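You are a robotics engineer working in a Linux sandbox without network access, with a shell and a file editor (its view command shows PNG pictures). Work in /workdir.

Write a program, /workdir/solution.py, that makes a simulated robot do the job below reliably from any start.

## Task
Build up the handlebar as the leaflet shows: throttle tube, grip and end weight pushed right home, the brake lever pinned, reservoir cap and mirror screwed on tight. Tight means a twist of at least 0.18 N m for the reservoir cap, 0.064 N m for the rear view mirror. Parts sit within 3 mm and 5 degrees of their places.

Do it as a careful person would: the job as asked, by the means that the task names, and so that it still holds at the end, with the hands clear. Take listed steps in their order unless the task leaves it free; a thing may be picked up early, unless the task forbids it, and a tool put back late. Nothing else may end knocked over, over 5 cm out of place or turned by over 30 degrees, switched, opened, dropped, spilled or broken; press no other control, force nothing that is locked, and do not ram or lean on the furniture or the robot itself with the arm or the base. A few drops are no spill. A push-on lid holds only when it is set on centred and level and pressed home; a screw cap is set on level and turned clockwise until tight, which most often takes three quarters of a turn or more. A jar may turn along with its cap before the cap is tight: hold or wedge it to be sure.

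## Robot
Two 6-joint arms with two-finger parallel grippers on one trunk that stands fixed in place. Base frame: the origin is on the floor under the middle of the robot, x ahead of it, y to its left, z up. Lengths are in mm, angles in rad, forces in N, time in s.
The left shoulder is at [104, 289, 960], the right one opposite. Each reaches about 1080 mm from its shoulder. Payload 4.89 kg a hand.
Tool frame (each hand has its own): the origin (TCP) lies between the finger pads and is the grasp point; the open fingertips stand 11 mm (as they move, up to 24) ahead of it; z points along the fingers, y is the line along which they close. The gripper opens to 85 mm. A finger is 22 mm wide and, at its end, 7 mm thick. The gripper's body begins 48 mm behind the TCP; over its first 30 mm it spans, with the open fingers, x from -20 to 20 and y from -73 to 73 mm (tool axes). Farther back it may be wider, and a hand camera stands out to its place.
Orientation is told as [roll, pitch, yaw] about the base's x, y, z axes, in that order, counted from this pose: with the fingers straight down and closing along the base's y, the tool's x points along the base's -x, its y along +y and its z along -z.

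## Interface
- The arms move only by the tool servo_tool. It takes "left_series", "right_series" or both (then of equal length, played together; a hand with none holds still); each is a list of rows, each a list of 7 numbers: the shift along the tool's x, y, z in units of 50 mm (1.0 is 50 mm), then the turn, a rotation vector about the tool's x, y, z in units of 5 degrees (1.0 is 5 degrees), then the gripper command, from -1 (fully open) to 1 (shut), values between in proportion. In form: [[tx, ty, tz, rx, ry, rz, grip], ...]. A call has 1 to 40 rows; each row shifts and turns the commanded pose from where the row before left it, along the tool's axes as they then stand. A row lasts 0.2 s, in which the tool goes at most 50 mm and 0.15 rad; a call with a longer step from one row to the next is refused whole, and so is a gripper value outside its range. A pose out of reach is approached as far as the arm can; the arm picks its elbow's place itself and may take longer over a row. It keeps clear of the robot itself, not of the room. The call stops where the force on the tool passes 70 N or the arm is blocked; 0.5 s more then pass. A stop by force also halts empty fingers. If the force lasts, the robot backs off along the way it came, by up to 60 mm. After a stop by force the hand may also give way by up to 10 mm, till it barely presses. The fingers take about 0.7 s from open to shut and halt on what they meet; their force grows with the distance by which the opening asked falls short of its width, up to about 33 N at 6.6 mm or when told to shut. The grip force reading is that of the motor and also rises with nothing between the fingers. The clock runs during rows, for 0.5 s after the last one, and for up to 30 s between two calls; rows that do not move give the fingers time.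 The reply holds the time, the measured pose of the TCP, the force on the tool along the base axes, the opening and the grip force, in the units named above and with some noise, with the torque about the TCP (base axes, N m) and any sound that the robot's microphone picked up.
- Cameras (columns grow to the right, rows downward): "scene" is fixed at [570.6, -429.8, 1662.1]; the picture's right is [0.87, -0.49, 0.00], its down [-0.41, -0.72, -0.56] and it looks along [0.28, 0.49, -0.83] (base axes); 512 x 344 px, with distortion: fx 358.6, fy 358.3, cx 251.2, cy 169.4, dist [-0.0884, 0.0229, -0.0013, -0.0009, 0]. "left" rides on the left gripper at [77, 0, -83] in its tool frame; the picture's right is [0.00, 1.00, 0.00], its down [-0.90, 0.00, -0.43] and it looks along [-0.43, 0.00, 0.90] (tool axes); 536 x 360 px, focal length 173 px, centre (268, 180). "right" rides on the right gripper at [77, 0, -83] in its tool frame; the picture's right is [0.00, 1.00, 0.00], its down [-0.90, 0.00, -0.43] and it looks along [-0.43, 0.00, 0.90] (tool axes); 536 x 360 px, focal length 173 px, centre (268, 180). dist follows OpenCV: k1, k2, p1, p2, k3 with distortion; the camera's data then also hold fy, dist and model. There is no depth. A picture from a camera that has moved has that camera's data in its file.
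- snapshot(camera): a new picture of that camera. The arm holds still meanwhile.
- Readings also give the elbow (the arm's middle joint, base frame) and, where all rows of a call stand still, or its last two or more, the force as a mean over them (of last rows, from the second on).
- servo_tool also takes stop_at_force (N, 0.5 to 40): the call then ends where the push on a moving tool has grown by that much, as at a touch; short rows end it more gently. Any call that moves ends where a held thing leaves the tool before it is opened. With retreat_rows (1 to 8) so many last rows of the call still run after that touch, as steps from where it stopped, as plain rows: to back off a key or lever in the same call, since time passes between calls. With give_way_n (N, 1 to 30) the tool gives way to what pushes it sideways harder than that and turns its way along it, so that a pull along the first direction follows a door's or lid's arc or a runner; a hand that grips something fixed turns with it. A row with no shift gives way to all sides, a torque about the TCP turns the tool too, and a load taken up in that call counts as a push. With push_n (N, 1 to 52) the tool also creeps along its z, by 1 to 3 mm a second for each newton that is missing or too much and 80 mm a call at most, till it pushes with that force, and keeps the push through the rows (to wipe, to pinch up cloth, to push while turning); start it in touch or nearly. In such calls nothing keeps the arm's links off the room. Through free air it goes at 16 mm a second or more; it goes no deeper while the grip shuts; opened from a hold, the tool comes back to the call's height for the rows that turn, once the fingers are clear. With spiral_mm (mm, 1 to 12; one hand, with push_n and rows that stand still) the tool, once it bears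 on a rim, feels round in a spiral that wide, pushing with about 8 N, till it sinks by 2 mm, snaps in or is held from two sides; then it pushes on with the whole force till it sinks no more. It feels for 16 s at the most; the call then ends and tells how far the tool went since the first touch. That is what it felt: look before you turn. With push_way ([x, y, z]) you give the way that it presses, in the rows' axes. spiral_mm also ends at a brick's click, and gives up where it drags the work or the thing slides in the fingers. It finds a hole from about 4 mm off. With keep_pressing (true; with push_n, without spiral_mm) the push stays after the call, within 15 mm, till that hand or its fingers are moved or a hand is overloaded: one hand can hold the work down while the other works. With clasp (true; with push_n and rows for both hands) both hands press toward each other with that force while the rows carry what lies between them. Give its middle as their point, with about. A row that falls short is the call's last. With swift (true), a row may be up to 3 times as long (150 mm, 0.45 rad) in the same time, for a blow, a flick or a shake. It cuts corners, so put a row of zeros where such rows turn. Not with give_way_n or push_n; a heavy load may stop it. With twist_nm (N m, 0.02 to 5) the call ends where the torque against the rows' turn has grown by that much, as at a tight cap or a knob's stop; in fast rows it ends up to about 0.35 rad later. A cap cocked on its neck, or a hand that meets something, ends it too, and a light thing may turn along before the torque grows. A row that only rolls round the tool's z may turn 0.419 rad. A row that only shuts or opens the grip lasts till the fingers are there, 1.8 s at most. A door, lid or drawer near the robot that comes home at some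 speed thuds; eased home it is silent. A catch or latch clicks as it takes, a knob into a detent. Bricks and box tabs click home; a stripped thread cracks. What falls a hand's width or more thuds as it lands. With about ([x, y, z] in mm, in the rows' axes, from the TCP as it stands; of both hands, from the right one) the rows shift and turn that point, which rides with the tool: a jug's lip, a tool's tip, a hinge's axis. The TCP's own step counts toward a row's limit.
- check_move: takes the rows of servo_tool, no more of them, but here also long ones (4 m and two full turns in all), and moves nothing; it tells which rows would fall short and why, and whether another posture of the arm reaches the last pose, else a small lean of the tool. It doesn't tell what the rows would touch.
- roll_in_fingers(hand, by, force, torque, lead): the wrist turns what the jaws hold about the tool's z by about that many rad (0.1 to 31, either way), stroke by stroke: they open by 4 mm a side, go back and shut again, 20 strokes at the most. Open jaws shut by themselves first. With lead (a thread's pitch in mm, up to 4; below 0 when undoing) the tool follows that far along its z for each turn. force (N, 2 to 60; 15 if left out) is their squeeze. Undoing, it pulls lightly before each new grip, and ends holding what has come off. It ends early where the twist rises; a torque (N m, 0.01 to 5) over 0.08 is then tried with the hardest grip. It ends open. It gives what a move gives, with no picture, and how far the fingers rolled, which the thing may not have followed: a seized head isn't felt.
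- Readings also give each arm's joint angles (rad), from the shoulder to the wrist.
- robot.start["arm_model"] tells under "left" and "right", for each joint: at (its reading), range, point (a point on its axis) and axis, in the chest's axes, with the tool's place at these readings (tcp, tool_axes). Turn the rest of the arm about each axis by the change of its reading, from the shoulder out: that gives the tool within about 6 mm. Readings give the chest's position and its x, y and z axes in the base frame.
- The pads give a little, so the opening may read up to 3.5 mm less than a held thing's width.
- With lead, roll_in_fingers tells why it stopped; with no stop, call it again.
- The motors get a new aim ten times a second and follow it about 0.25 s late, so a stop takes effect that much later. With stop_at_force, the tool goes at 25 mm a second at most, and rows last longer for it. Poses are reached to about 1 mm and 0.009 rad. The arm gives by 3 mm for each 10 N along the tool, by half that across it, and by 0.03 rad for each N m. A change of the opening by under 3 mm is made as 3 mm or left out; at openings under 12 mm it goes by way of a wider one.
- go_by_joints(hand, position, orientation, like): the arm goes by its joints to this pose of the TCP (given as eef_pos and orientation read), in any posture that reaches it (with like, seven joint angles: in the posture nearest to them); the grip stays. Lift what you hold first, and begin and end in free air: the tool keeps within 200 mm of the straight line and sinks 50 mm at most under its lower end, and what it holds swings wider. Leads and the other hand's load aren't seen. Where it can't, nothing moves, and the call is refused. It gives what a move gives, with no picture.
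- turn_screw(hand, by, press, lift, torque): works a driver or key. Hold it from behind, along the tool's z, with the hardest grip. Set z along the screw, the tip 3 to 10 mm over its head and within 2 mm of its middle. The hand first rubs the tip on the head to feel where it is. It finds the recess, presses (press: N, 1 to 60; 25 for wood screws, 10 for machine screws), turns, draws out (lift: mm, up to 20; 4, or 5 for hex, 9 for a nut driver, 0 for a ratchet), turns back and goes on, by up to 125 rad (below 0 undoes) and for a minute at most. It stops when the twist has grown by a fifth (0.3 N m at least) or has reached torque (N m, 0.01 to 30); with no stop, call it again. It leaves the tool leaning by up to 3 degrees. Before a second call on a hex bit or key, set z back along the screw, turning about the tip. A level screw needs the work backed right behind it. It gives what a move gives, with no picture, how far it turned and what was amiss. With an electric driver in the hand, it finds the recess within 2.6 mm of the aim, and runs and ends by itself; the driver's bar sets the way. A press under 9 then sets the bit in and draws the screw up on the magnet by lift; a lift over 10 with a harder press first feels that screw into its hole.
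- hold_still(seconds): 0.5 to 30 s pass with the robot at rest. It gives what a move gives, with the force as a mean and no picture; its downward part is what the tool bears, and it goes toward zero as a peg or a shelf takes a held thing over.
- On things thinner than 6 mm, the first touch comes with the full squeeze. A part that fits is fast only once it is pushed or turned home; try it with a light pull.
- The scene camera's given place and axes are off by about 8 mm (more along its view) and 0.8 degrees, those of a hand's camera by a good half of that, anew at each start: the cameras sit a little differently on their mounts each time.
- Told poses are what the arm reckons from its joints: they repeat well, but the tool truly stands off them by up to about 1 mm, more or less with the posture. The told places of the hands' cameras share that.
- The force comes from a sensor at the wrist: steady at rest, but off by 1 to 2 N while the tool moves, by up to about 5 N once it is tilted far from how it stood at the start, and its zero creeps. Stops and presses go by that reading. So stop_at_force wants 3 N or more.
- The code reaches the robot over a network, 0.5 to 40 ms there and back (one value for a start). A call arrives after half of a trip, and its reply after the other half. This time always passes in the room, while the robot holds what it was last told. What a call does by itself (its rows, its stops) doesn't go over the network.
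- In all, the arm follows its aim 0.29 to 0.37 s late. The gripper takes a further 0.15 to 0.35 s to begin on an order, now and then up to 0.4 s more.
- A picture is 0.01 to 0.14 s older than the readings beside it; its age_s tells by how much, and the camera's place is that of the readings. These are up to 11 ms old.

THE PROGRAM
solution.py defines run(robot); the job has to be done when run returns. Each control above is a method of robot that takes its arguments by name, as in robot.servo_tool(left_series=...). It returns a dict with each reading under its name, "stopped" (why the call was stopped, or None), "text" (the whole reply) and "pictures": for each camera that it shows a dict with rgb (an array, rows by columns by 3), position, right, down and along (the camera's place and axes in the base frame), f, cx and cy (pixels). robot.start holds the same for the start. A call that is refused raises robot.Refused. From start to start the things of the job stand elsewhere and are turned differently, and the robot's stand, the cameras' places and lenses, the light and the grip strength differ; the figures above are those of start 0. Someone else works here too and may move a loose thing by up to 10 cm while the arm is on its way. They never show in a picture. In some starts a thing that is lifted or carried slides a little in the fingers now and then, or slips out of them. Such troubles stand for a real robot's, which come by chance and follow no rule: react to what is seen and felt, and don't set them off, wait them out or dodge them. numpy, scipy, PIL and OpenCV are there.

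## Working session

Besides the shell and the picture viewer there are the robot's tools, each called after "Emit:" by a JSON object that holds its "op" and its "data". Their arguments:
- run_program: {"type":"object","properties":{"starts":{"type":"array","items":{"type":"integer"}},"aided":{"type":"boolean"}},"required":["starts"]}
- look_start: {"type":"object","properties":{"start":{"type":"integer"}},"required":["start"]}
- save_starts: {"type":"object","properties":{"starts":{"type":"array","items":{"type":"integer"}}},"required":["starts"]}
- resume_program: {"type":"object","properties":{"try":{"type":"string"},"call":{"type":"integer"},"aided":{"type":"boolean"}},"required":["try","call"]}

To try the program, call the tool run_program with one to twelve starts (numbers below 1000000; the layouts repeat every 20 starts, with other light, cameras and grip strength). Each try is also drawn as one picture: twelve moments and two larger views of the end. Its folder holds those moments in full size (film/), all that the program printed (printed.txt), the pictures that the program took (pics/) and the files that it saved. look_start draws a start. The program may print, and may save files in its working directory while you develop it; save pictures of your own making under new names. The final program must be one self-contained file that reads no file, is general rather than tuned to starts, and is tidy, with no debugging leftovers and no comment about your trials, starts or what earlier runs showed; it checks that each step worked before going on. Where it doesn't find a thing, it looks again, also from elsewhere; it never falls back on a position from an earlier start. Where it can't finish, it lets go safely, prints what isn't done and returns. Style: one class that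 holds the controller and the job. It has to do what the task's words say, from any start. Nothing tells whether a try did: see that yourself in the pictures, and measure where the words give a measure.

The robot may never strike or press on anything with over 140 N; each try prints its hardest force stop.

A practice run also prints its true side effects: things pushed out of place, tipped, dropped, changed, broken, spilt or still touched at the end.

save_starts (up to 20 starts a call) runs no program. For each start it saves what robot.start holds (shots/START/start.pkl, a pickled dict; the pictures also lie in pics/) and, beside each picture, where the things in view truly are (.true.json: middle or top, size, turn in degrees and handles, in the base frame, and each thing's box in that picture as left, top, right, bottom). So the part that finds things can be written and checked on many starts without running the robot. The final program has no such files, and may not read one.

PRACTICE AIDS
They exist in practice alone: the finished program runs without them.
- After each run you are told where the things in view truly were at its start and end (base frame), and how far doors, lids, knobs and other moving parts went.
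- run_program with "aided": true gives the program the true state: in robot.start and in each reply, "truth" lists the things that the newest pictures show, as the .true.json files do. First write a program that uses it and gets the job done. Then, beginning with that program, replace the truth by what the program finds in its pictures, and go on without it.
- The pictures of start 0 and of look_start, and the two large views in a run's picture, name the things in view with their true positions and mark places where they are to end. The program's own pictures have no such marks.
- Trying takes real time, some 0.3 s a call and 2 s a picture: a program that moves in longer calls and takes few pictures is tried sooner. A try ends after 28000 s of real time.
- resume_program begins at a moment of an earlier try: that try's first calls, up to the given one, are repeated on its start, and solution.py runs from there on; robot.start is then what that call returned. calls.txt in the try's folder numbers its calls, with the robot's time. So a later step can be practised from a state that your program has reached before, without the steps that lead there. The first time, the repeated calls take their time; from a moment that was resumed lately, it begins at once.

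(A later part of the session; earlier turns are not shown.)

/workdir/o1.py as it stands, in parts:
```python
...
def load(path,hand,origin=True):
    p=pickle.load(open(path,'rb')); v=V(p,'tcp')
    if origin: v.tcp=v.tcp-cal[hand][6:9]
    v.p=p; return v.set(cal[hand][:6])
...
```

```bash
cd /workdir; ls; ls src dev; wc src/*; cat src/a_geo.py
```

```text
c0.py
c1.py
cal9.pkl
dev
m0.py
mk.sh
o1.py
o2.py
pics
runs
sheet.py
shots
show.py
solution.py
src
start0
t1.py
t2.py
t3.py
t4.py
t5.py
t6.py
t7.py
t8.py
tab.py
v
dev:
base.py
e1.py
e10.py
e11.py
e12.py
e13.py
e14.py
e15.py
e16.py
e17.py
e18.py
e19.py
e2.py
e20.py
e21.py
e22.py
e23.py
e24.py
e25.py
e3.py
e4.py
e5.py
e6.py
e7.py
e8.py
e9.py
kin.py
mot.py
vis0.py

src:
a_geo.py
b_shapes.py
  148   781  5915 src/a_geo.py
   78   679  4553 src/b_shapes.py
  226  1460 10468 total
"""Builds up a motorcycle handlebar with two arms and their hand cameras.

Lengths are in mm and poses are 4 x 4 matrices. Every thing is a list of convex solids, which serve
to find it in pictures, to tell what hides it and to keep the hands clear of it.
"""
from collections import namedtuple
from functools import lru_cache
from itertools import product

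import cv2
import numpy as np
from scipy.ndimage import gaussian_filter1d
from scipy.spatial import ConvexHull
from scipy.spatial.transform import Rotation

X, Y, Z = np.eye(3)
Solid = namedtuple("Solid", "points planes ends sides colour middle reach")


def unit(vector):
    return np.asarray(vector, float) / np.linalg.norm(vector)


def shift(*offset):
    pose = np.eye(4)
    pose[:3, 3] = np.hstack(offset)
    return pose


def spin(axis, degrees, about=(0, 0, 0)):
    pose = np.eye(4)
    pose[:3, :3] = cv2.Rodrigues(unit(axis) * np.radians(degrees))[0]
    pose[:3, 3] = about - pose[:3, :3] @ about
    return pose


def frame(origin, z, x):
    """The pose at origin with this z axis and its x axis as near to x as can be."""
    z = unit(z)
    x = unit(x - z * np.dot(x, z))
    pose = shift(origin)
    pose[:3, :3] = np.column_stack([x, np.cross(z, x), z])
    return pose


def inverse(pose):
    return np.linalg.inv(pose)


def carry(pose, points):
    return np.asarray(points, float) @ pose[:3, :3].T + pose[:3, 3]


def angle(a, b):
    return np.degrees(np.arccos(np.clip(unit(a) @ unit(b), -1, 1)))


def turn_between(start, end):
    """The rotation vector (base axes, rad) that turns the one pose's axes into the other's."""
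    return Rotation.from_matrix(end[:3, :3] @ start[:3, :3].T).as_rotvec()


def solid(points, colour=None):
    """The convex hull of points. An edge is its two ends and the planes of the faces that meet in it."""
    points = np.asarray(points, float)
    hull = ConvexHull(points)
    faces, corners = np.nonzero(hull.neighbors > np.arange(hull.nsimplex)[:, None])
    ends = points[hull.simplices[faces[:, None], (corners[:, None] + (1, 2)) % 3]]
    sides = hull.equations[np.column_stack([faces, hull.neighbors[faces, corners]])]
    bent = np.abs(sides[:, 0] - sides[:, 1]).max(1) > 1e-4
    middle = (points.min(0) + points.max(0)) / 2
    return Solid(points[hull.vertices], np.unique(hull.equations.round(4), axis=0), ends[bent], sides[bent], colour,
                 middle, np.linalg.norm(points - middle, axis=1).max())


def block(xs, ys, zs, colour=None):
    return solid(list(product(xs, ys, zs)), colour)


def ring(middle, axis, radius, count=32):
    across = unit(np.cross(axis, X if abs(unit(axis)[0]) < 0.9 else Y))
    turns = np.arange(count)[:, None] * 2 * np.pi / count
    return middle + radius * (np.cos(turns) * across + np.sin(turns) * np.cross(unit(axis), across))


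def rod(start, end, radius, colour=None, count=32):
    axis = np.subtract(end, start)
    return solid(np.vstack([ring(start, axis, radius, count), ring(end, axis, radius, count)]), colour)


def capsule(start, end, radius, colour=None):
    ways = np.array([unit(way) for way in product((-1, 0, 1), repeat=3) if any(way)]) * radius
    return solid(np.vstack([start + ways, end + ways]), colour)


def turned(colour, *profile):
    """A solid of revolution about z, from pairs of height and radius."""
    return solid(np.vstack([ring(Z * height, Z, radius) for height, radius in profile]), colour)


def rounded(corners, radius, axis, ends, colour=None):
    """A slab along an axis whose outline runs round circles at these corners."""
    return solid(np.vstack([ring(corner + axis * end, axis, radius, 24) for corner in corners for end in ends]), colour)


def distance(piece, points):
    """How far points (in the solid's frame) lie outside a solid at the least; below 0 inside."""
    return (points @ piece.planes[:, :3].T + piece.planes[:, 3]).max(-1)


def crosses(piece, eye, points):
    """Which of the sight lines from eye to points pass through a solid (all in the solid's frame)."""
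    rays = points - eye
    along = np.clip(rays @ (piece.middle - eye) / (rays ** 2).sum(1), 0, 1)
    near = np.linalg.norm(eye + rays * along[:, None] - piece.middle, axis=1) < piece.reach
    if near.any():
        slope = rays[near] @ piece.planes[:, :3].T
        cut = -(piece.planes[:, :3] @ eye + piece.planes[:, 3]) / np.where(slope == 0, 1e-9, slope)
        near[near] = np.where(slope < 0, cut, 0).max(1) < np.where(slope >= 0, cut, 1).min(1).clip(None, 1)
    return near


def fill(shape, spacing, depth=np.inf):
    """Points spread through the solids of a shape, down to this depth under their surface."""
    clouds = []
    for piece in shape:
        gap = max(spacing, piece.reach / 12)
        lines = [np.linspace(low, high, int((high - low) / gap) + 2)
                 for low, high in zip(piece.points.min(0), piece.points.max(0))]
        grid = np.stack(np.meshgrid(*lines), -1).reshape(-1, 3)
        outside = distance(piece, grid)
        clouds += [grid[(outside < 0.01) & (outside > -depth)], piece.points[::len(piece.points) // 24 + 1]]
    return np.vstack(clouds)


def silhouette(piece, eye, gap):
    """Points on a solid's outline as seen from eye, gap rad apart, and the outward normals there."""
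    facing = piece.sides[..., :3] @ eye + piece.sides[..., 3] > 0
    starts, ends = piece.ends[facing[:, 0] != facing[:, 1]].transpose(1, 0, 2)
    normals = np.cross(starts - eye, ends - starts)
    lengths = np.linalg.norm(normals, axis=1) + 1e-9
    normals *= (np.sign(((starts - piece.middle) * normals).sum(1)) / lengths)[:, None]
    marks = np.r_[0, np.cumsum(lengths / (((starts + ends) / 2 - eye) ** 2).sum(1))]
    gap = max(gap, marks[-1] / 300)
    spots = np.interp(np.arange(gap / 2, marks[-1], gap), marks, np.arange(len(marks)))
    edge = spots.astype(int)
    return starts[edge] + (ends - starts)[edge] * (spots - edge)[:, None], normals[edge]
```

```bash
cd /workdir; cat src/b_shapes.py; cat o1.py
```

```text
# The hand, in its tool frame.
CAMERA = frame((77, 0, -83), (-0.4308, 0, 0.9024), Y)


def fingertip(opening):
    """How far the fingertips stand ahead of the TCP."""
    return np.sqrt(57.15 ** 2 - (opening / 2 - 5.2) ** 2) - 33.15


@lru_cache(maxsize=None)
def hand_shape(opening):
    gap, tip = opening / 2, fingertip(opening)
    swing = np.radians(39.2 - 46 * opening / 85)
    knuckle = (30.6 + 31.7 * np.cos(swing), -84 + 31.7 * np.sin(swing))

    def link(side, half, radius, *joints):
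        return rounded([np.array([0, side * y, z]) for y, z in joints], radius, X, (-half, half))

    pieces = []
    for side in (-1, 1):
        pieces += [block((-11, 11), (side * gap, side * (gap + 7.5)), (tip - 38, tip)),
                   block((-7, 7), (side * (gap + 4), side * (gap + 11)), (tip - 42, tip - 5)),
                   link(side, 13.5, 6, (gap + 7.7, tip - 44.5), (gap + 25.7, tip - 51)),
                   link(side, 19.5, 6, (13.2, -78), (gap + 7.7, tip - 44.5)),
                   link(side, 13.5, 7, (gap + 25.7, tip - 51), knuckle, (30.6, -84))]
    palm = solid([*product((-19, 19), (-20, 20), (-49,)), *product((-26, 26), (-42, 42), (-78, -104))])
    return pieces + [palm, rod(Z * -102, Z * -200, 39, count=12), block((-58, -30), (-19, 19), (-118, -80)),
                     block((36, 96), (-15, 15), (-116, -81))]


@lru_cache(maxsize=None)
def hand_points(opening):
    return fill(hand_shape(opening), 7, depth=4)


# The jig has its origin on the board under the bar, which points to -y; the board has it in the middle of its top.
# A part has its origin at its leading end, and its z points back along the way that it goes on.
BAR = Z * 80
PIVOT = np.array([40, 50.3, 80])
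RESERVOIR = np.array([43.7, 110.5, 0])
BOSS = np.array([0, 74, 0])
LEVER_LINE = [np.array([x, y, 0]) for x, y in ((6, -11), (12, -23), (22, -60), (20, -108), (26, -143))]
SHAPES = {
    "board": [block((-165, 165), (-360, 360), (-14, 0), "wood")],
    "holders": [rod((125, -110, 0), (125, -110, 21), 6.5, "brown", 12), rod((125, 290, 0), (125, 290, 27), 12, "brown", 12),
                block((-129, -101), (-120, -106), (0, 7), "brown"), block((-129, -101), (-77, -71), (0, 18), "brown"),
                *(block((-116, -74), (y - 3, y + 3), (0, 24), "brown") for y in (185, 264)),
                *(block((-112, -78), (y - 3, y + 3), (0, 22), "brown") for y in (-298, -216)),
                *(block((80, 132), (y - 3.5, y + 3.5), (0, 12), "brown") for y in (-265, -175))],
    "bench": [block((-230, 700), (-1000, 1000), (-100, -14))],
    "leaflet": [solid([*product((-96, 96), (-210, 210), (0,)), (0, -210, 265), (0, 210, 265)], "white")],
    "jig": [rounded([np.array([x, y, 0]) for x in (-40, 70) for y in (-32, 162)], 8, Z, (0, 8), "blue"),
            block((-17, 17), (135, 165), (8, 95), "blue"),
            rod(BAR + Y * -118, BAR + Y * 166, 11, "steel"),
            rod(BAR + Y * 11, BAR + Y * 42, 21, "black"),
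            block((-7, 7), (19.5, 33.5), (99, 104.6), "red"),
            rod(BAR + Y * 62, BAR + Y * 84, 16.5, "black"),
            rod(BOSS + Z * 90, BOSS + Z * 113, 9, "black"),
            block((26, 53), (24, 62), (71, 75.5), "black"),
            block((26, 53), (38, 62), (84.5, 89), "black"),
            block((10, 44), (62, 82), (73, 87), "black"),
            rod((40, 62, 80), (40, 128, 80), 9.5, "black"),
            rod(RESERVOIR + Z * 89, RESERVOIR + Z * 116, 21.5, "white")],
    "tube": [turned("white", (5, 13.3), (125, 13.3)), turned("white", (0, 17), (5, 17))],
    "grip": [turned("black", (4, 17.6), (119, 17.6)), turned("black", (0, 22), (4, 22))],
    "weight": [turned("red", (34, 15), (56, 15), (60, 12)), turned("steel", (0, 7.5), (2, 8.5), (34, 8.5))],
    "lever": [*(rounded(ends, 5.5, Z, (-4, 4), "steel") for ends in zip(LEVER_LINE, LEVER_LINE[1:])),
              block((-11, 11), (-11, 11), (-4, 4), "steel"), capsule(LEVER_LINE[-1], LEVER_LINE[-1], 8.3, "steel")],
    "pin": [turned("brass", (20, 6.5), (32, 6.5)), turned("brass", (0, 3), (20, 3))],
    "diaphragm": [turned("black", (9, 20), (12, 20)), turned("black", (0, 17), (9, 17))],
    "plate": [turned("yellow", (7, 19), (11, 19)), turned("yellow", (0, 12), (7, 12))],
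    "cap": [turned("black", (0, 25), (18, 25))],
    "mirror": [rounded([np.array([0, y, z]) for y in (-19, 29) for z in (129, 137)], 24, X, (-8, 8), "black"),
               turned("black", (30, 4), (85, 4)), rod((0, 0, 85), (0, 4, 106), 4, "black"),
               turned("steel", (0, 4.5), (11, 4.5)), turned("steel", (11, 7), (30, 7))],
}

exec(open('m0.py').read())
_unit=unit
exec(open('src/a_geo.py').read()); exec(open('src/b_shapes.py').read())
def load(path,hand,origin=True):
    p=pickle.load(open(path,'rb')); v=V(p,'tcp')
    if origin: v.tcp=v.tcp-cal[hand][6:9]
    v.p=p; return v.set(cal[hand][:6])
def draw(v,things,sc=3,crop=None,gain=.6,col=(0,255,0)):
    im=cv2.resize(np.clip(255*(v.rgb[:,:,::-1]/255)**gain,0,255).astype(np.uint8),None,fx=sc,fy=sc,interpolation=cv2.INTER_CUBIC)
    for pose,shape in things:
        for s in shape:
            P=carry(pose,s.points)
            if ((P-v.pos)@v.C[:,2]).min()<5: continue
            h=cv2.convexHull(((v.proj(P)+.5)*sc-.5).astype(np.float32))[:,0]
            for a,b in zip(h,np.roll(h,1,0)):
                n=max(1,int(np.linalg.norm(b-a)/5))
                for t in np.arange(n)/n:
                    u=a+(b-a)*t
                    if 0<=u[0]<im.shape[1]-1 and 0<=u[1]<im.shape[0]-1: im[int(u[1]+.5),int(u[0]+.5)]=col
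    if crop: im=im[crop[1]*sc:crop[3]*sc,crop[0]*sc:crop[2]*sc]
    return im
def around(v,P,w,h):
    u=v.proj(np.array(P,float)); x=int(np.clip(u[0]-w/2,0,536-w)); y=int(np.clip(u[1]-h/2,0,360-h)); return (x,y,x+w,y+h)
def T4(p,R): T=shift(p); T[:3,:3]=R; return T
I=np.eye(4)
START={'tube':frame((-95,-195.5,28),-Y,X),'grip':frame((-95,289.5,32),-Y,X),'weight':frame((-115,-66,22),-Y,X),'lever':shift(95,-165,16),'pin':shift(170,-85,-14),'diaphragm':shift(-27,279,0),'plate':shift(9,350,0),'cap':shift(65,225,0),'mirror':shift(125,290,1)}
ALL=[(I,SHAPES[n]) for n in ('jig','board','holders')]+[(START[n],SHAPES[n]) for n in START]
if __name__=='__main__':
    ims=[]
    for n in 'abc':
        v=load(f'runs/028_start9/{n}.pkl','right',False); (p,R),w,q=v.p['other']
        ims.append(draw(v,[(T4(p,R),hand_shape(w))],4,(190,130,340,300),.45))
    for n,w in [('w20',20),('w60',60),('w85',85)]:
        v=W[n]; ims.append(draw(v,[(T4(v.tcp,v.Rt),hand_shape(w))],2,(118,190,418,360),.45))
    tile(ims,3)
```

```bash
cd /workdir; cat m0.py; echo ------; cat dev/base.py; echo -----; cat dev/mot.py; echo ----; cat dev/kin.py; echo ----; cat dev/vis0.py; cat mk.sh; cat show.py; cat tab.py
```

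```text
import os; os.environ['OMP_NUM_THREADS']='1'; os.environ['OPENBLAS_NUM_THREADS']='1'
exec(open('dev/base.py').read()); exec(open('dev/vis0.py').read())
cal=pickle.load(open('cal9.pkl','rb')); W={}
for hand,names in [('right',['003_start9/top0','003_start9/top1','003_start9/leaf1']+['004_start9/'+n for n in 'h0 h1 h2 h3 h4 l0 l1 t0 w0'.split()]),('left',['004_start9/'+n for n in 'g0 d0 m0 h5 h6'.split()])]:
    for n in names:
        v=V(pickle.load(open(f'runs/{n}.pkl','rb')),'tcp'); v.tcp=v.tcp-cal[hand][6:9]; W[n.split('/')[1]]=v.set(cal[hand][:6])
def tri(**o):
    A=np.zeros((3,3));b=np.zeros(3);U={}
    for n,(u,w) in o.items():
        U[n]=np.array([u%965+.5,w%648+.5])/1.8-.5; d=W[n].ray(U[n]); M=np.eye(3)-np.outer(d,d); A+=M; b+=M@W[n].pos
    X=np.linalg.solve(A,b); return X,[np.linalg.norm(W[n].proj(X)-U[n]).round(1).item() for n in o]
for n in 'f0 f1 f2 w20 w40 w60 w85'.split():
    v=V(pickle.load(open(f'runs/005_start9/{n}.pkl','rb')),'tcp'); v.tcp=v.tcp-cal['right'][6:9]; W[n]=v.set(cal['right'][:6])
def box(lo,hi,n=12):
    o=[]
    for ax in range(3):
        for i in (0,1):
            for j in (0,1):
                a=np.array(lo,float); b=a.copy(); b[ax]=hi[ax]
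                for k,m in zip([(ax+1)%3,(ax+2)%3],(i,j)):
                    if m: a[k]=b[k]=hi[k]
                o.append(seg(a,b,n)[0])
    return np.vstack(o)
------
import numpy as np, cv2, pickle, time
from scipy.spatial.transform import Rotation as Rot

R0 = np.diag([-1.0, 1.0, -1.0])
def unit(v):
    v = np.asarray(v, float); return v / np.linalg.norm(v)
def rpy(r=0, p=0, y=0):
    return Rot.from_euler('xyz', [r, p, y], degrees=True).as_matrix() @ R0
def frame(z, x):
    z = unit(z); x = unit(np.asarray(x, float) - z * np.dot(x, z)); return np.column_stack([x, np.cross(z, x), z])
CAM = np.array([77.0, 0, -83]); CAMA = unit([-0.431, 0, 0.9024]); CAMD = unit([-0.9024, 0, -0.431])
def campose(pos, along, down):
    a = unit(along); d = unit(np.asarray(down, float) - a * np.dot(down, a))
    C = np.column_stack([np.cross(d, a), d, a]); T = np.column_stack([[0, 1, 0], CAMD, CAMA])
    R = C @ T.T
    return np.asarray(pos, float) - R @ CAM, R

class Dev:
    def __init__(s, robot):
        s.r = robot; s.last = robot.start; s.grip = {'left': -1.0, 'right': -1.0}; s.n = 0
        s.rd = dict(robot.start)
    def upd(s, o):
        s.last = o; s.rd.update({k: v for k, v in o.items() if k != 'pictures'}); return o
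    def pose(s, h):
        return np.array(s.rd[h + '_eef_pos'], float), Rot.from_euler('xyz', s.rd[h + '_orientation']).as_matrix() @ R0
    def F(s, h): return np.array(s.rd[h + '_contact_force'])
    def rows(s, h, p1, R1, step=45, ang=0.14, start=None):
        p0, Ra = start if start is not None else s.pose(h)
        if R1 is None: R1 = Ra
        rv = Rot.from_matrix(Ra.T @ R1).as_rotvec(); d = np.asarray(p1, float) - p0
        n = max(1, int(np.ceil(max(np.linalg.norm(d) / step, np.linalg.norm(rv) / ang))))
        out = []
        for i in range(n):
            Ri = Ra @ Rot.from_rotvec(rv * i / n).as_matrix()
            out.append([*(Ri.T @ d / n / 50), *(np.degrees(rv / n) / 5), s.grip[h]])
        return [[float(x) for x in r] for r in out]
    def servo(s, h, rows, **k):
        return s.upd(s.r.servo_tool(**{h + '_series': rows}, **k))
    def move(s, h, p, R=None, step=45, ang=0.14, v=True, **k):
        rows = s.rows(h, p, R, step, ang)
        for i in range(0, len(rows), 40):
            o = s.servo(h, rows[i:i + 40], **k)
            if o['stopped']: break
        q, Q = s.pose(h)
        if v: print(f"move {h} t={o['time_s']} to {np.round(p,1)} err {np.round(q-p,1)} rot {np.round(Rot.from_matrix(Q@(Q if R is None else R).T).as_rotvec(degrees=True),2)} F {s.F(h)} M {s.rd[h+'_moment']} w {s.rd[h+'_grip_width']} stop {o['stopped']}")
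        return o
    def width(s, h, w, n=1):
        s.grip[h] = float(np.clip(1 - 2 * w / 85.0, -1, 1))
        o = s.servo(h, [[0, 0, 0, 0, 0, 0, s.grip[h]]] * n)
        print('grip', h, w, s.rd[h + '_grip_width'], s.rd[h + '_finger_force'], s.F(h), o['time_s'])
        return o
    def snap(s, c, name=None):
        o = s.upd(s.r.snapshot(camera=c)); p = dict(o['pictures'][c])
        if c != 'scene': p['tcp'], p['R'] = s.pose(c); p['w'] = s.rd[c + '_grip_width']
        p['truth'] = o.get('truth')
        s.n += 1
        if name: pickle.dump(p, open(f'{name}.pkl', 'wb'))
        return p
    def look(s, h, pos, target, down, name=None):
        p, R = campose(pos, np.asarray(target, float) - pos, down)
        s.move(h, p, R); return s.snap(h, name)
-----
class Kin:
    def __init__(s, start, h):
        m = start['arm_model'][h]; idx = [0, 1, 3, 4, 5, 6]; s.idx = idx
        C = np.array(start['chest axes']).T; c = np.array(start['chest position'])
        s.q0 = np.array(m['at'])[idx]; s.P = np.array(m['point'])[idx] @ C.T + c
        s.A = np.array([unit(a) for a in np.array(m['axis'])[idx]]) @ C.T
        s.tcp = C @ np.array(m['tcp']) + c; s.Rt = C @ np.array(m['tool_axes']).T; s.lim = np.array(m['range'])[idx]
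    def fk(s, q):
        R = np.eye(3); t = np.zeros(3); P = []; A = []
        for i in range(6):
            P.append(R @ s.P[i] + t); A.append(R @ s.A[i])
            Ri = cv2.Rodrigues(s.A[i] * (q[i] - s.q0[i]))[0]
            t = t + R @ (s.P[i] - Ri @ s.P[i]); R = R @ Ri
        return R @ s.tcp + t, R @ s.Rt, np.array(P), np.array(A)
    def ik(s, p, R, q):
        q = np.array(q, float)
        for it in range(60):
            t, Rt, P, A = s.fk(q)
            e = np.r_[(p - t) / 300, cv2.Rodrigues(R @ Rt.T)[0].ravel()]
            if np.linalg.norm(e) < 1e-4: return q, True
            J = np.vstack([np.cross(A, t - P).T / 300, A.T])
            dq = J.T @ np.linalg.solve(J @ J.T + 1e-4 * np.eye(6), e)
            q = np.clip(q + dq * min(1, 0.4 / np.abs(dq).max()), s.lim[:, 0], s.lim[:, 1])
        return q, False
np.set_printoptions(precision=2, suppress=True, linewidth=170)
ST9 = None
class D2(Dev):
    def __init__(s, robot):
        super().__init__(robot)
        s.kin = {h: Kin(robot.start, h) for h in ('left', 'right')} if 'arm_model' in robot.start else None
        for h in s.grip:
            if s.rd[h + '_finger_force'] > 5: s.grip[h] = 1.0
            else: s.grip[h] = float(np.clip(1 - 2 * s.rd[h + '_grip_width'] / 85, -1, 1))
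    def q(s, h): return np.array(s.rd[h + '_joint angles'])[[0, 1, 3, 4, 5, 6]]
    def go(s, h, p, R=None, v=False, **k):
        p0, Ra = s.pose(h); p = np.array(p, float)
        if R is not None:
            tw = Rot.from_matrix(Ra.T @ R).as_rotvec()
            if abs(tw[2]) > 1.6:
                q6 = s.q(h)[5] * (-1 if h == 'left' else 1)
                a = tw[2] if abs(q6 + tw[2]) < 3.0 else tw[2] - np.sign(tw[2]) * 2 * np.pi
                s.move(h, (p0 + p) / 2, Ra @ Rot.from_rotvec([0, 0, a / 2]).as_matrix(), v=False)
        return s.move(h, p, R, v=v, **k)
    def say(s, h, tag, B=np.array([804, -30, 754.])):
        p, R = s.pose(h); o = s.last
        extra = [l[:90] for l in o['text'].split('\n') if not l.startswith(('left_', 'right_', 'chest', 'time_s')) and 'joints allow' not in l]
        print(tag, f"t={s.rd['time_s']}", p - B, np.degrees(s.rd[h + '_orientation']), 'F', s.F(h), 'M', s.rd[h + '_moment'], 'w', s.rd[h + '_grip_width'], s.rd[h + '_finger_force'], extra)
    def truth(s, name, B=np.array([804, -30, 754.]), cam='scene'):
        out = None
        for c in (cam, 'left', 'right'):
            o = s.r.snapshot(camera=c)
            for t in o.get('truth') or []:
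                if any(n in t['name'] for n in name.split()):
                    out = np.array(t['centre']) - B; print('   TRUE', t['name'], out, t['yaw'], t['tilt'], np.array(t['foot_top_z']) - 754)
            if out is not None: break
        return out
    def still(s, h, n, **k):
        return s.servo(h, [[0, 0, 0, 0, 0, 0, s.grip[h]]] * n, **k)
----
class Kin:
    def __init__(s, start, h):
        m = start['arm_model'][h]; idx = [0, 1, 3, 4, 5, 6]; s.idx = idx
        C = np.array(start['chest axes']).T; c = np.array(start['chest position'])
        s.q0 = np.array(m['at'])[idx]; s.P = np.array(m['point'])[idx] @ C.T + c
        s.A = np.array([unit(a) for a in np.array(m['axis'])[idx]]) @ C.T
        s.tcp = C @ np.array(m['tcp']) + c; s.Rt = C @ np.array(m['tool_axes']).T; s.lim = np.array(m['range'])[idx]
    def fk(s, q):
        R = np.eye(3); t = np.zeros(3); P = []; A = []
        for i in range(6):
            P.append(R @ s.P[i] + t); A.append(R @ s.A[i])
            Ri = cv2.Rodrigues(s.A[i] * (q[i] - s.q0[i]))[0]
            t = t + R @ (s.P[i] - Ri @ s.P[i]); R = R @ Ri
        return R @ s.tcp + t, R @ s.Rt, np.array(P), np.array(A)
    def ik(s, p, R, q):
        q = np.array(q, float)
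        for it in range(60):
            t, Rt, P, A = s.fk(q)
            e = np.r_[(p - t) / 300, cv2.Rodrigues(R @ Rt.T)[0].ravel()]
            if np.linalg.norm(e) < 1e-4: return q, True
            J = np.vstack([np.cross(A, t - P).T / 300, A.T])
            dq = J.T @ np.linalg.solve(J @ J.T + 1e-4 * np.eye(6), e)
            q = np.clip(q + dq * min(1, 0.4 / np.abs(dq).max()), s.lim[:, 0], s.lim[:, 1])
        return q, False
----
from scipy.optimize import least_squares
from scipy.ndimage import map_coordinates, gaussian_filter1d
TN = np.column_stack([[0, 1, 0], CAMD, CAMA])
def rv(v): return cv2.Rodrigues(np.asarray(v, float))[0]
class V:
    def __init__(s, p, mode='cam'):
        s.rgb = p['rgb'].astype(np.float32); s.raw = p['rgb']; s.w = p.get('w')
        s.C0 = Rot.from_matrix(np.column_stack([p['right'], p['down'], p['along']])).as_matrix(); s.p0 = np.array(p['position'], float)
        s.Rt = s.C0 @ TN.T; s.tcp = s.p0 - s.Rt @ CAM
        if mode == 'tcp': s.tcp = p['tcp']; s.Rt = p['R']
        if mode == 'mix': s.tcp = p['tcp']
        s.set(np.zeros(6))
    def set(s, c):
        c = np.r_[c, np.zeros(10 - len(c))]
        s.pos = s.tcp + s.Rt @ (CAM + c[:3]); s.C = s.Rt @ TN @ rv(c[3:6] / 100)
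        s.f = 172.8 + c[6]; s.cx = 267.5 + c[7]; s.cy = 179.5 + c[8]; s.k = c[9] / 1000; return s
    def proj(s, P):
        q = (np.asarray(P, float) - s.pos) @ s.C; z = np.maximum(q[..., 2:], 1.0); xy = q[..., :2] / z
        xy = xy * (1 + s.k * np.minimum((xy ** 2).sum(-1, keepdims=True), 5))
        return xy * s.f + [s.cx, s.cy]
    def ray(s, uv):
        uv = np.asarray(uv, float); d = np.concatenate([(uv - [s.cx, s.cy]) / s.f, np.ones(uv.shape[:-1] + (1,))], -1) @ s.C.T
        return d / np.linalg.norm(d, axis=-1, keepdims=True)
    def plane(s, uv, val, ax=2):
        d = s.ray(uv); return s.pos + d * ((val - s.pos[ax]) / d[..., ax])[..., None]
def seg(a, b, n):
    a = np.array(a, float); b = np.array(b, float); t = (np.arange(n) + .5)[:, None] / n
    return a + (b - a) * t, np.tile(unit(b - a), (n, 1))
def circ(c, ax, r, n=40, a0=0, a1=360):
    ax = unit(ax); u = unit(np.cross(ax, [0, 0, 1.]) if abs(ax[2]) < .9 else np.cross([0, 1., 0], ax)); w = np.cross(ax, u)
    t = np.radians(a0 + (a1 - a0) * (np.arange(n) + .5) / n)[:, None]
    return np.array(c, float) + r * (np.cos(t) * u + np.sin(t) * w), -np.sin(t) * u + np.cos(t) * w
def sides(a, b, r, eye, n=10):
    a = np.array(a, float); b = np.array(b, float); ax = unit(b - a); e = eye - a; e = e - ax * (e @ ax); D = np.linalg.norm(e); e /= D; w = np.cross(ax, e)
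    c = min(r / D, .99); sn = np.sqrt(1 - c * c); o1 = r * (c * e + sn * w); o2 = r * (c * e - sn * w)
    return cat(seg(a + o1, b + o1, n), seg(b + o2, a + o2, n))
def cat(*l): return np.vstack([x[0] for x in l]), np.vstack([x[1] for x in l])
def samp(img, uv):
    sh = uv.shape[:-1]; m = uv.reshape(-1, sh[-1], 2).astype(np.float32)
    return np.stack([map_coordinates(img[..., k], [m[..., 1], m[..., 0]], order=1, mode='nearest') for k in range(3)], -1).reshape(sh + (3,))
def edges(v, P, T, rng, feat=None, thr=6):
    p = v.proj(P); t = v.proj(P + T * .1) - p; t /= np.linalg.norm(t, axis=1, keepdims=True) + 1e-9; n = t[:, ::-1] * [1, -1]
    ok = (((P - v.pos) @ v.C[:, 2]) > 15) & (p[:, 0] > 4) & (p[:, 0] < 531) & (p[:, 1] > 4) & (p[:, 1] < 355)
    s = np.arange(-rng - 3, rng + 3.01, .5)
    prof = sum(samp(v.rgb, p[:, None] + n[:, None] * s[None, :, None] + k * t[:, None]) for k in (-1, 0, 1)) / 3
    if feat is None: g = np.linalg.norm(gaussian_filter1d(prof, 1.5, 1, order=1), axis=2) * 2
    else: g = gaussian_filter1d(feat(prof), 1.5, 1, order=1) * 2
    gg = g * np.exp(-.5 * (s / (rng + .5)) ** 2); gg[:, :6] = -9; gg[:, -6:] = -9
    i = gg.argmax(1); r = np.arange(len(p)); ok &= (g[r, i] > thr) & (i > 6) & (i < len(s) - 7)
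    w = prof[r[:, None], i[:, None] + np.arange(-6, 7)]; d = w[:, -2:].mean(1) - w[:, :2].mean(1)
    dv = np.maximum(np.diff((w * d[:, None]).sum(2), axis=1), 0) ** 2
    off = s[i] + (dv * (np.arange(12) - 5.5) * .5).sum(1) / (dv.sum(1) + 1e-9)
    return p + n * off[:, None], n, ok, w[:, :2].mean(1), w[:, -2:].mean(1)
def fit(model, x0, views, rngs=(6, 4, 2, 2), sig=None, setcam=None, vis=None):
    x = np.array(x0, float); x0 = x.copy(); sig = np.full(len(x), 1e3) if sig is None else np.array(sig, float)
    for rng in rngs:
        M = []
        for v in views:
            if setcam: setcam(x, v)
            m = []
            for P, T, feat, thr in model(x, v):
                q, n, ok, ca, cb = edges(v, P, T, rng, feat, thr)
                if vis: ok &= vis(v, P, q, ca, cb)
                m.append((q, n, ok))
            M.append([np.concatenate(z) for z in zip(*m)])
        def res(x):
            o = []
            for v, (q, n, ok) in zip(views, M):
                if setcam: setcam(x, v)
                P = np.vstack([c[0] for c in model(x, v)]); o.append(((v.proj(P) - q) * n).sum(1)[ok])
            return np.concatenate(o + [(x - x0) / sig * .3])
        r = least_squares(res, x, loss='cauchy', f_scale=max(.3, rng / 6)); x = r.x
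    e = res(x)[:-len(x)]
    sd = np.sqrt(np.diag(np.linalg.pinv(r.jac.T @ r.jac))) * .3
    return x, sd, e, M
def overlay(v, curves, sc=4, crop=None, pts=None, gain=1.0):
    im = cv2.resize(np.clip(255 * (v.rgb[:, :, ::-1] / 255) ** gain, 0, 255).astype(np.uint8), None, fx=sc, fy=sc, interpolation=cv2.INTER_CUBIC)
    for P in curves:
        for u in v.proj(P):
            if abs(u).max() < 2000: cv2.circle(im, tuple(((u + .5) * sc - .5).round().astype(int)), 1, (0, 255, 0), -1)
    if pts is not None:
        for u in pts: cv2.circle(im, tuple(((u + .5) * sc - .5).round().astype(int)), 1, (255, 0, 255), -1)
    if crop: im = im[crop[1] * sc:crop[3] * sc, crop[0] * sc:crop[2] * sc]
    return im
def tile(ims, cols, out='v/a.png'):
    H = max(i.shape[0] for i in ims); W = max(i.shape[1] for i in ims)
    ims = [np.pad(i, ((0, H - i.shape[0]), (0, W - i.shape[1]), (0, 0))) for i in ims]
    while len(ims) % cols: ims.append(np.zeros_like(ims[0]))
    cv2.imwrite(out, np.vstack([np.hstack(ims[i:i + cols]) for i in range(0, len(ims), cols)]))
np.set_printoptions(precision=2, suppress=True, linewidth=170)
#!/bin/bash
cd /workdir; cat dev/base.py dev/mot.py dev/$1.py > solution.py
import sys,pickle,cv2,numpy as np
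# show.py out scale cols files...
out,sc,cols=sys.argv[1],float(sys.argv[2]),int(sys.argv[3]); ims=[]
for f in sys.argv[4:]:
    crop=None
    if '@' in f: f,c=f.split('@'); crop=[int(x) for x in c.split(',')]
    im=pickle.load(open(f,'rb'))['rgb'][:,:,::-1] if f.endswith('pkl') else cv2.imread(f)
    if crop: im=im[crop[1]:crop[3],crop[0]:crop[2]]
    ims.append(cv2.resize(im,None,fx=sc,fy=sc,interpolation=cv2.INTER_CUBIC if sc>=1 else cv2.INTER_AREA))
H=max(i.shape[0] for i in ims);W=max(i.shape[1] for i in ims)
ims=[np.pad(i,((0,H-i.shape[0]),(0,W-i.shape[1]),(0,0))) for i in ims]
while len(ims)%cols: ims.append(np.zeros_like(ims[0]))
cv2.imwrite(out,np.vstack([np.hstack(ims[i:i+cols]) for i in range(0,len(ims),cols)]))
import json,pickle,numpy as np
names={}
for s in range(20):
    th={}
    for c in ['scene','left','right']:
        for t in json.load(open(f'shots/{s}/pics/000_{c}.true.json'))['things']:
            th[t['name']]=t
    for n,t in th.items(): names.setdefault(n,{})[s]=t
for n,v in names.items():
    print(n)
    for s,t in v.items(): print('  ',s,{k:x for k,x in t.items() if k not in('name','box')})
for s in range(20):
    d=pickle.load(open(f'shots/{s}/start.pkl','rb'))
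    print(s,d['left_eef_pos'],d['right_eef_pos'],d['chest position'],d['pictures']['scene']['position'],d['pictures']['scene']['f'],d['pictures']['scene']['rgb'].shape,d['pictures']['left']['f'],d['pictures']['left']['rgb'].shape)
```

View /workdir/start0/pics/000_scene.png

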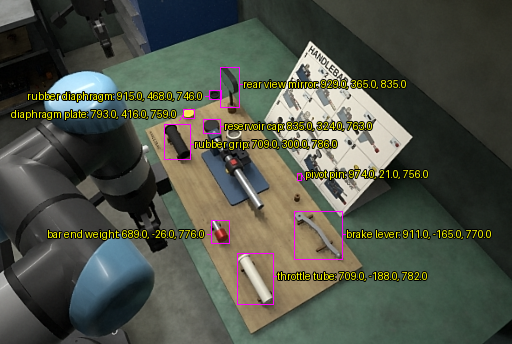

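```bash
cd /workdir; ls runs/003_start9 runs/004_start9; python3 show.py v/a.png 1.8 2 runs/003_start9/top0.pkl runs/003_start9/top1.pkl runs/003_start9/leaf1.pkl runs/004_start9/h1.pkl; python3 - <<'E'
import json,numpy as np
for s in range(20):
    th={}
    for c in ['scene','left','right']:
        for t in json.load(open(f'shots/{s}/pics/000_{c}.true.json'))['things']:
            th[t['name']]=t
    y0={2:-130,7:-130,11:-130,18:-130,19:-130,1:-80,16:-80,0:70,17:170}.get(s,-30)
    B=np.array([804,y0,754])
    print(s,y0,end=' ')
    for n in ('pivot pin','rubber diaphragm','diaphragm plate','reservoir cap'):
        t=th.get(n)
        print(n[-5:], None if t is None else (np.round(np.array(t['centre'])-B).astype(int).tolist(), round(t['tilt'])),end=' | ')
    print()
print(th['pivot pin'])
E
```

```text
runs/003_start9:
calls.txt
film
film.png
leaf0.pkl
leaf1.pkl
pics
printed.txt
scene.pkl
solution.py
top0.pkl
top1.pkl

runs/004_start9:
calls.txt
d0.pkl
film
film.png
g0.pkl
h0.pkl
h1.pkl
h2.pkl
h3.pkl
h4.pkl
h5.pkl
h6.pkl
l0.pkl
l1.pkl
leaf0.pkl
leaf1.pkl
m0.pkl
pics
printed.txt
solution.py
t0.pkl
w0.pkl
0 70 t pin ([170, -49, 2], 0) | hragm ([111, 398, -8], 0) | plate ([-11, 346, 5], 0) | r cap ([31, 254, 9], 0) | 
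1 -80 t pin None | hragm ([-73, 371, 0], 37) | plate ([-159, 258, 5], 0) | r cap ([65, 225, 9], 0) | 
2 -130 t pin ([168, -162, 2], 0) | hragm ([-12, 213, 6], 0) | plate ([-2, 403, -9], 0) | r cap ([66, 255, 9], 0) | 
3 -30 t pin None | hragm ([-171, 254, 2], 56) | plate ([8, 383, -9], 0) | r cap ([31, 237, 9], 0) | 
4 -30 t pin ([153, -74, 6], 90) | hragm ([-172, 293, 1], 49) | plate ([-39, 329, 5], 0) | r cap ([63, 249, 9], 0) | 
5 -30 t pin ([158, -77, 6], 90) | hragm ([133, 205, 6], 0) | plate ([-90, 355, 5], 0) | r cap ([49, 239, 9], 0) | 
6 -30 t pin ([156, -94, 6], 90) | hragm ([-162, 290, 6], 0) | plate ([39, 347, 5], 0) | r cap ([60, 279, 9], 0) | 
7 -130 t pin ([135, -82, 6], 90) | hragm ([-86, 367, 1], 48) | plate ([72, 325, 5], 0) | r cap ([65, 225, 9], 0) | 
8 -30 t pin ([172, -140, 2], 0) | hragm ([19, 404, -8], 0) | plate ([-159, 164, 5], 0) | r cap ([46, 268, 9], 0) | 
9 -30 t pin ([170, -85, 2], 0) | hragm ([-27, 279, 6], 0) | plate ([9, 350, 5], 0) | r cap ([65, 225, 9], 0) | 
10 -30 t pin ([205, -93, -8], 90) | hragm ([82, 403, -8], 0) | plate ([75, 286, 5], 0) | r cap ([39, 216, 9], 0) | 
11 -130 t pin ([103, -86, 6], 90) | hragm ([-31, 233, 6], 0) | plate ([1, 354, 5], 0) | r cap ([73, 232, 9], 0) | 
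12 -30 t pin ([146, -133, 6], 90) | hragm ([-19, 376, -6], 9) | plate ([82, 373, -6], 17) | r cap ([65, 225, 9], 0) | 
13 -30 t pin ([163, -57, 6], 90) | hragm ([146, 160, 6], 0) | plate ([-60, 352, 5], 0) | r cap ([65, 225, 9], 0) | 
14 -30 t pin ([146, -33, 6], 90) | hragm ([63, 368, 1], 44) | plate ([-24, 246, 5], 0) | r cap ([65, 225, 9], 0) | 
15 -30 t pin ([160, -133, 6], 90) | hragm ([-9, 276, 6], 0) | plate ([-80, 357, 5], 0) | r cap ([65, 225, 9], 0) | 
16 -80 t pin ([109, -27, 6], 90) | hragm ([-110, 354, 6], 0) | plate ([-30, 373, -6], 17) | r cap ([65, 225, 9], 0) | 
17 170 t pin ([158, -158, 6], 90) | hragm ([54, 324, 6], 0) | plate ([128, 160, 5], 0) | r cap ([38, 210, 9], 0) | 
18 -130 t pin ([109, -48, 6], 90) | hragm ([141, 201, 6], 0) | plate ([-173, 282, -1], 49) | r cap ([65, 225, 9], 0) | 
19 -130 t pin ([117, -44, 6], 90) | hragm ([-160, 183, 6], 0) | plate ([61, 349, 5], 0) | r cap ([68, 244, 9], 0) | 
{'name': 'pivot pin', 'centre': [921.0, -174.0, 760.0], 'size': [13.0, 13.0, 32.0], 'yaw': -30.0, 'tilt': 90, 'foot_top_z': [754.0, 767.0], 'box': [321, 223, 330, 230]}
```

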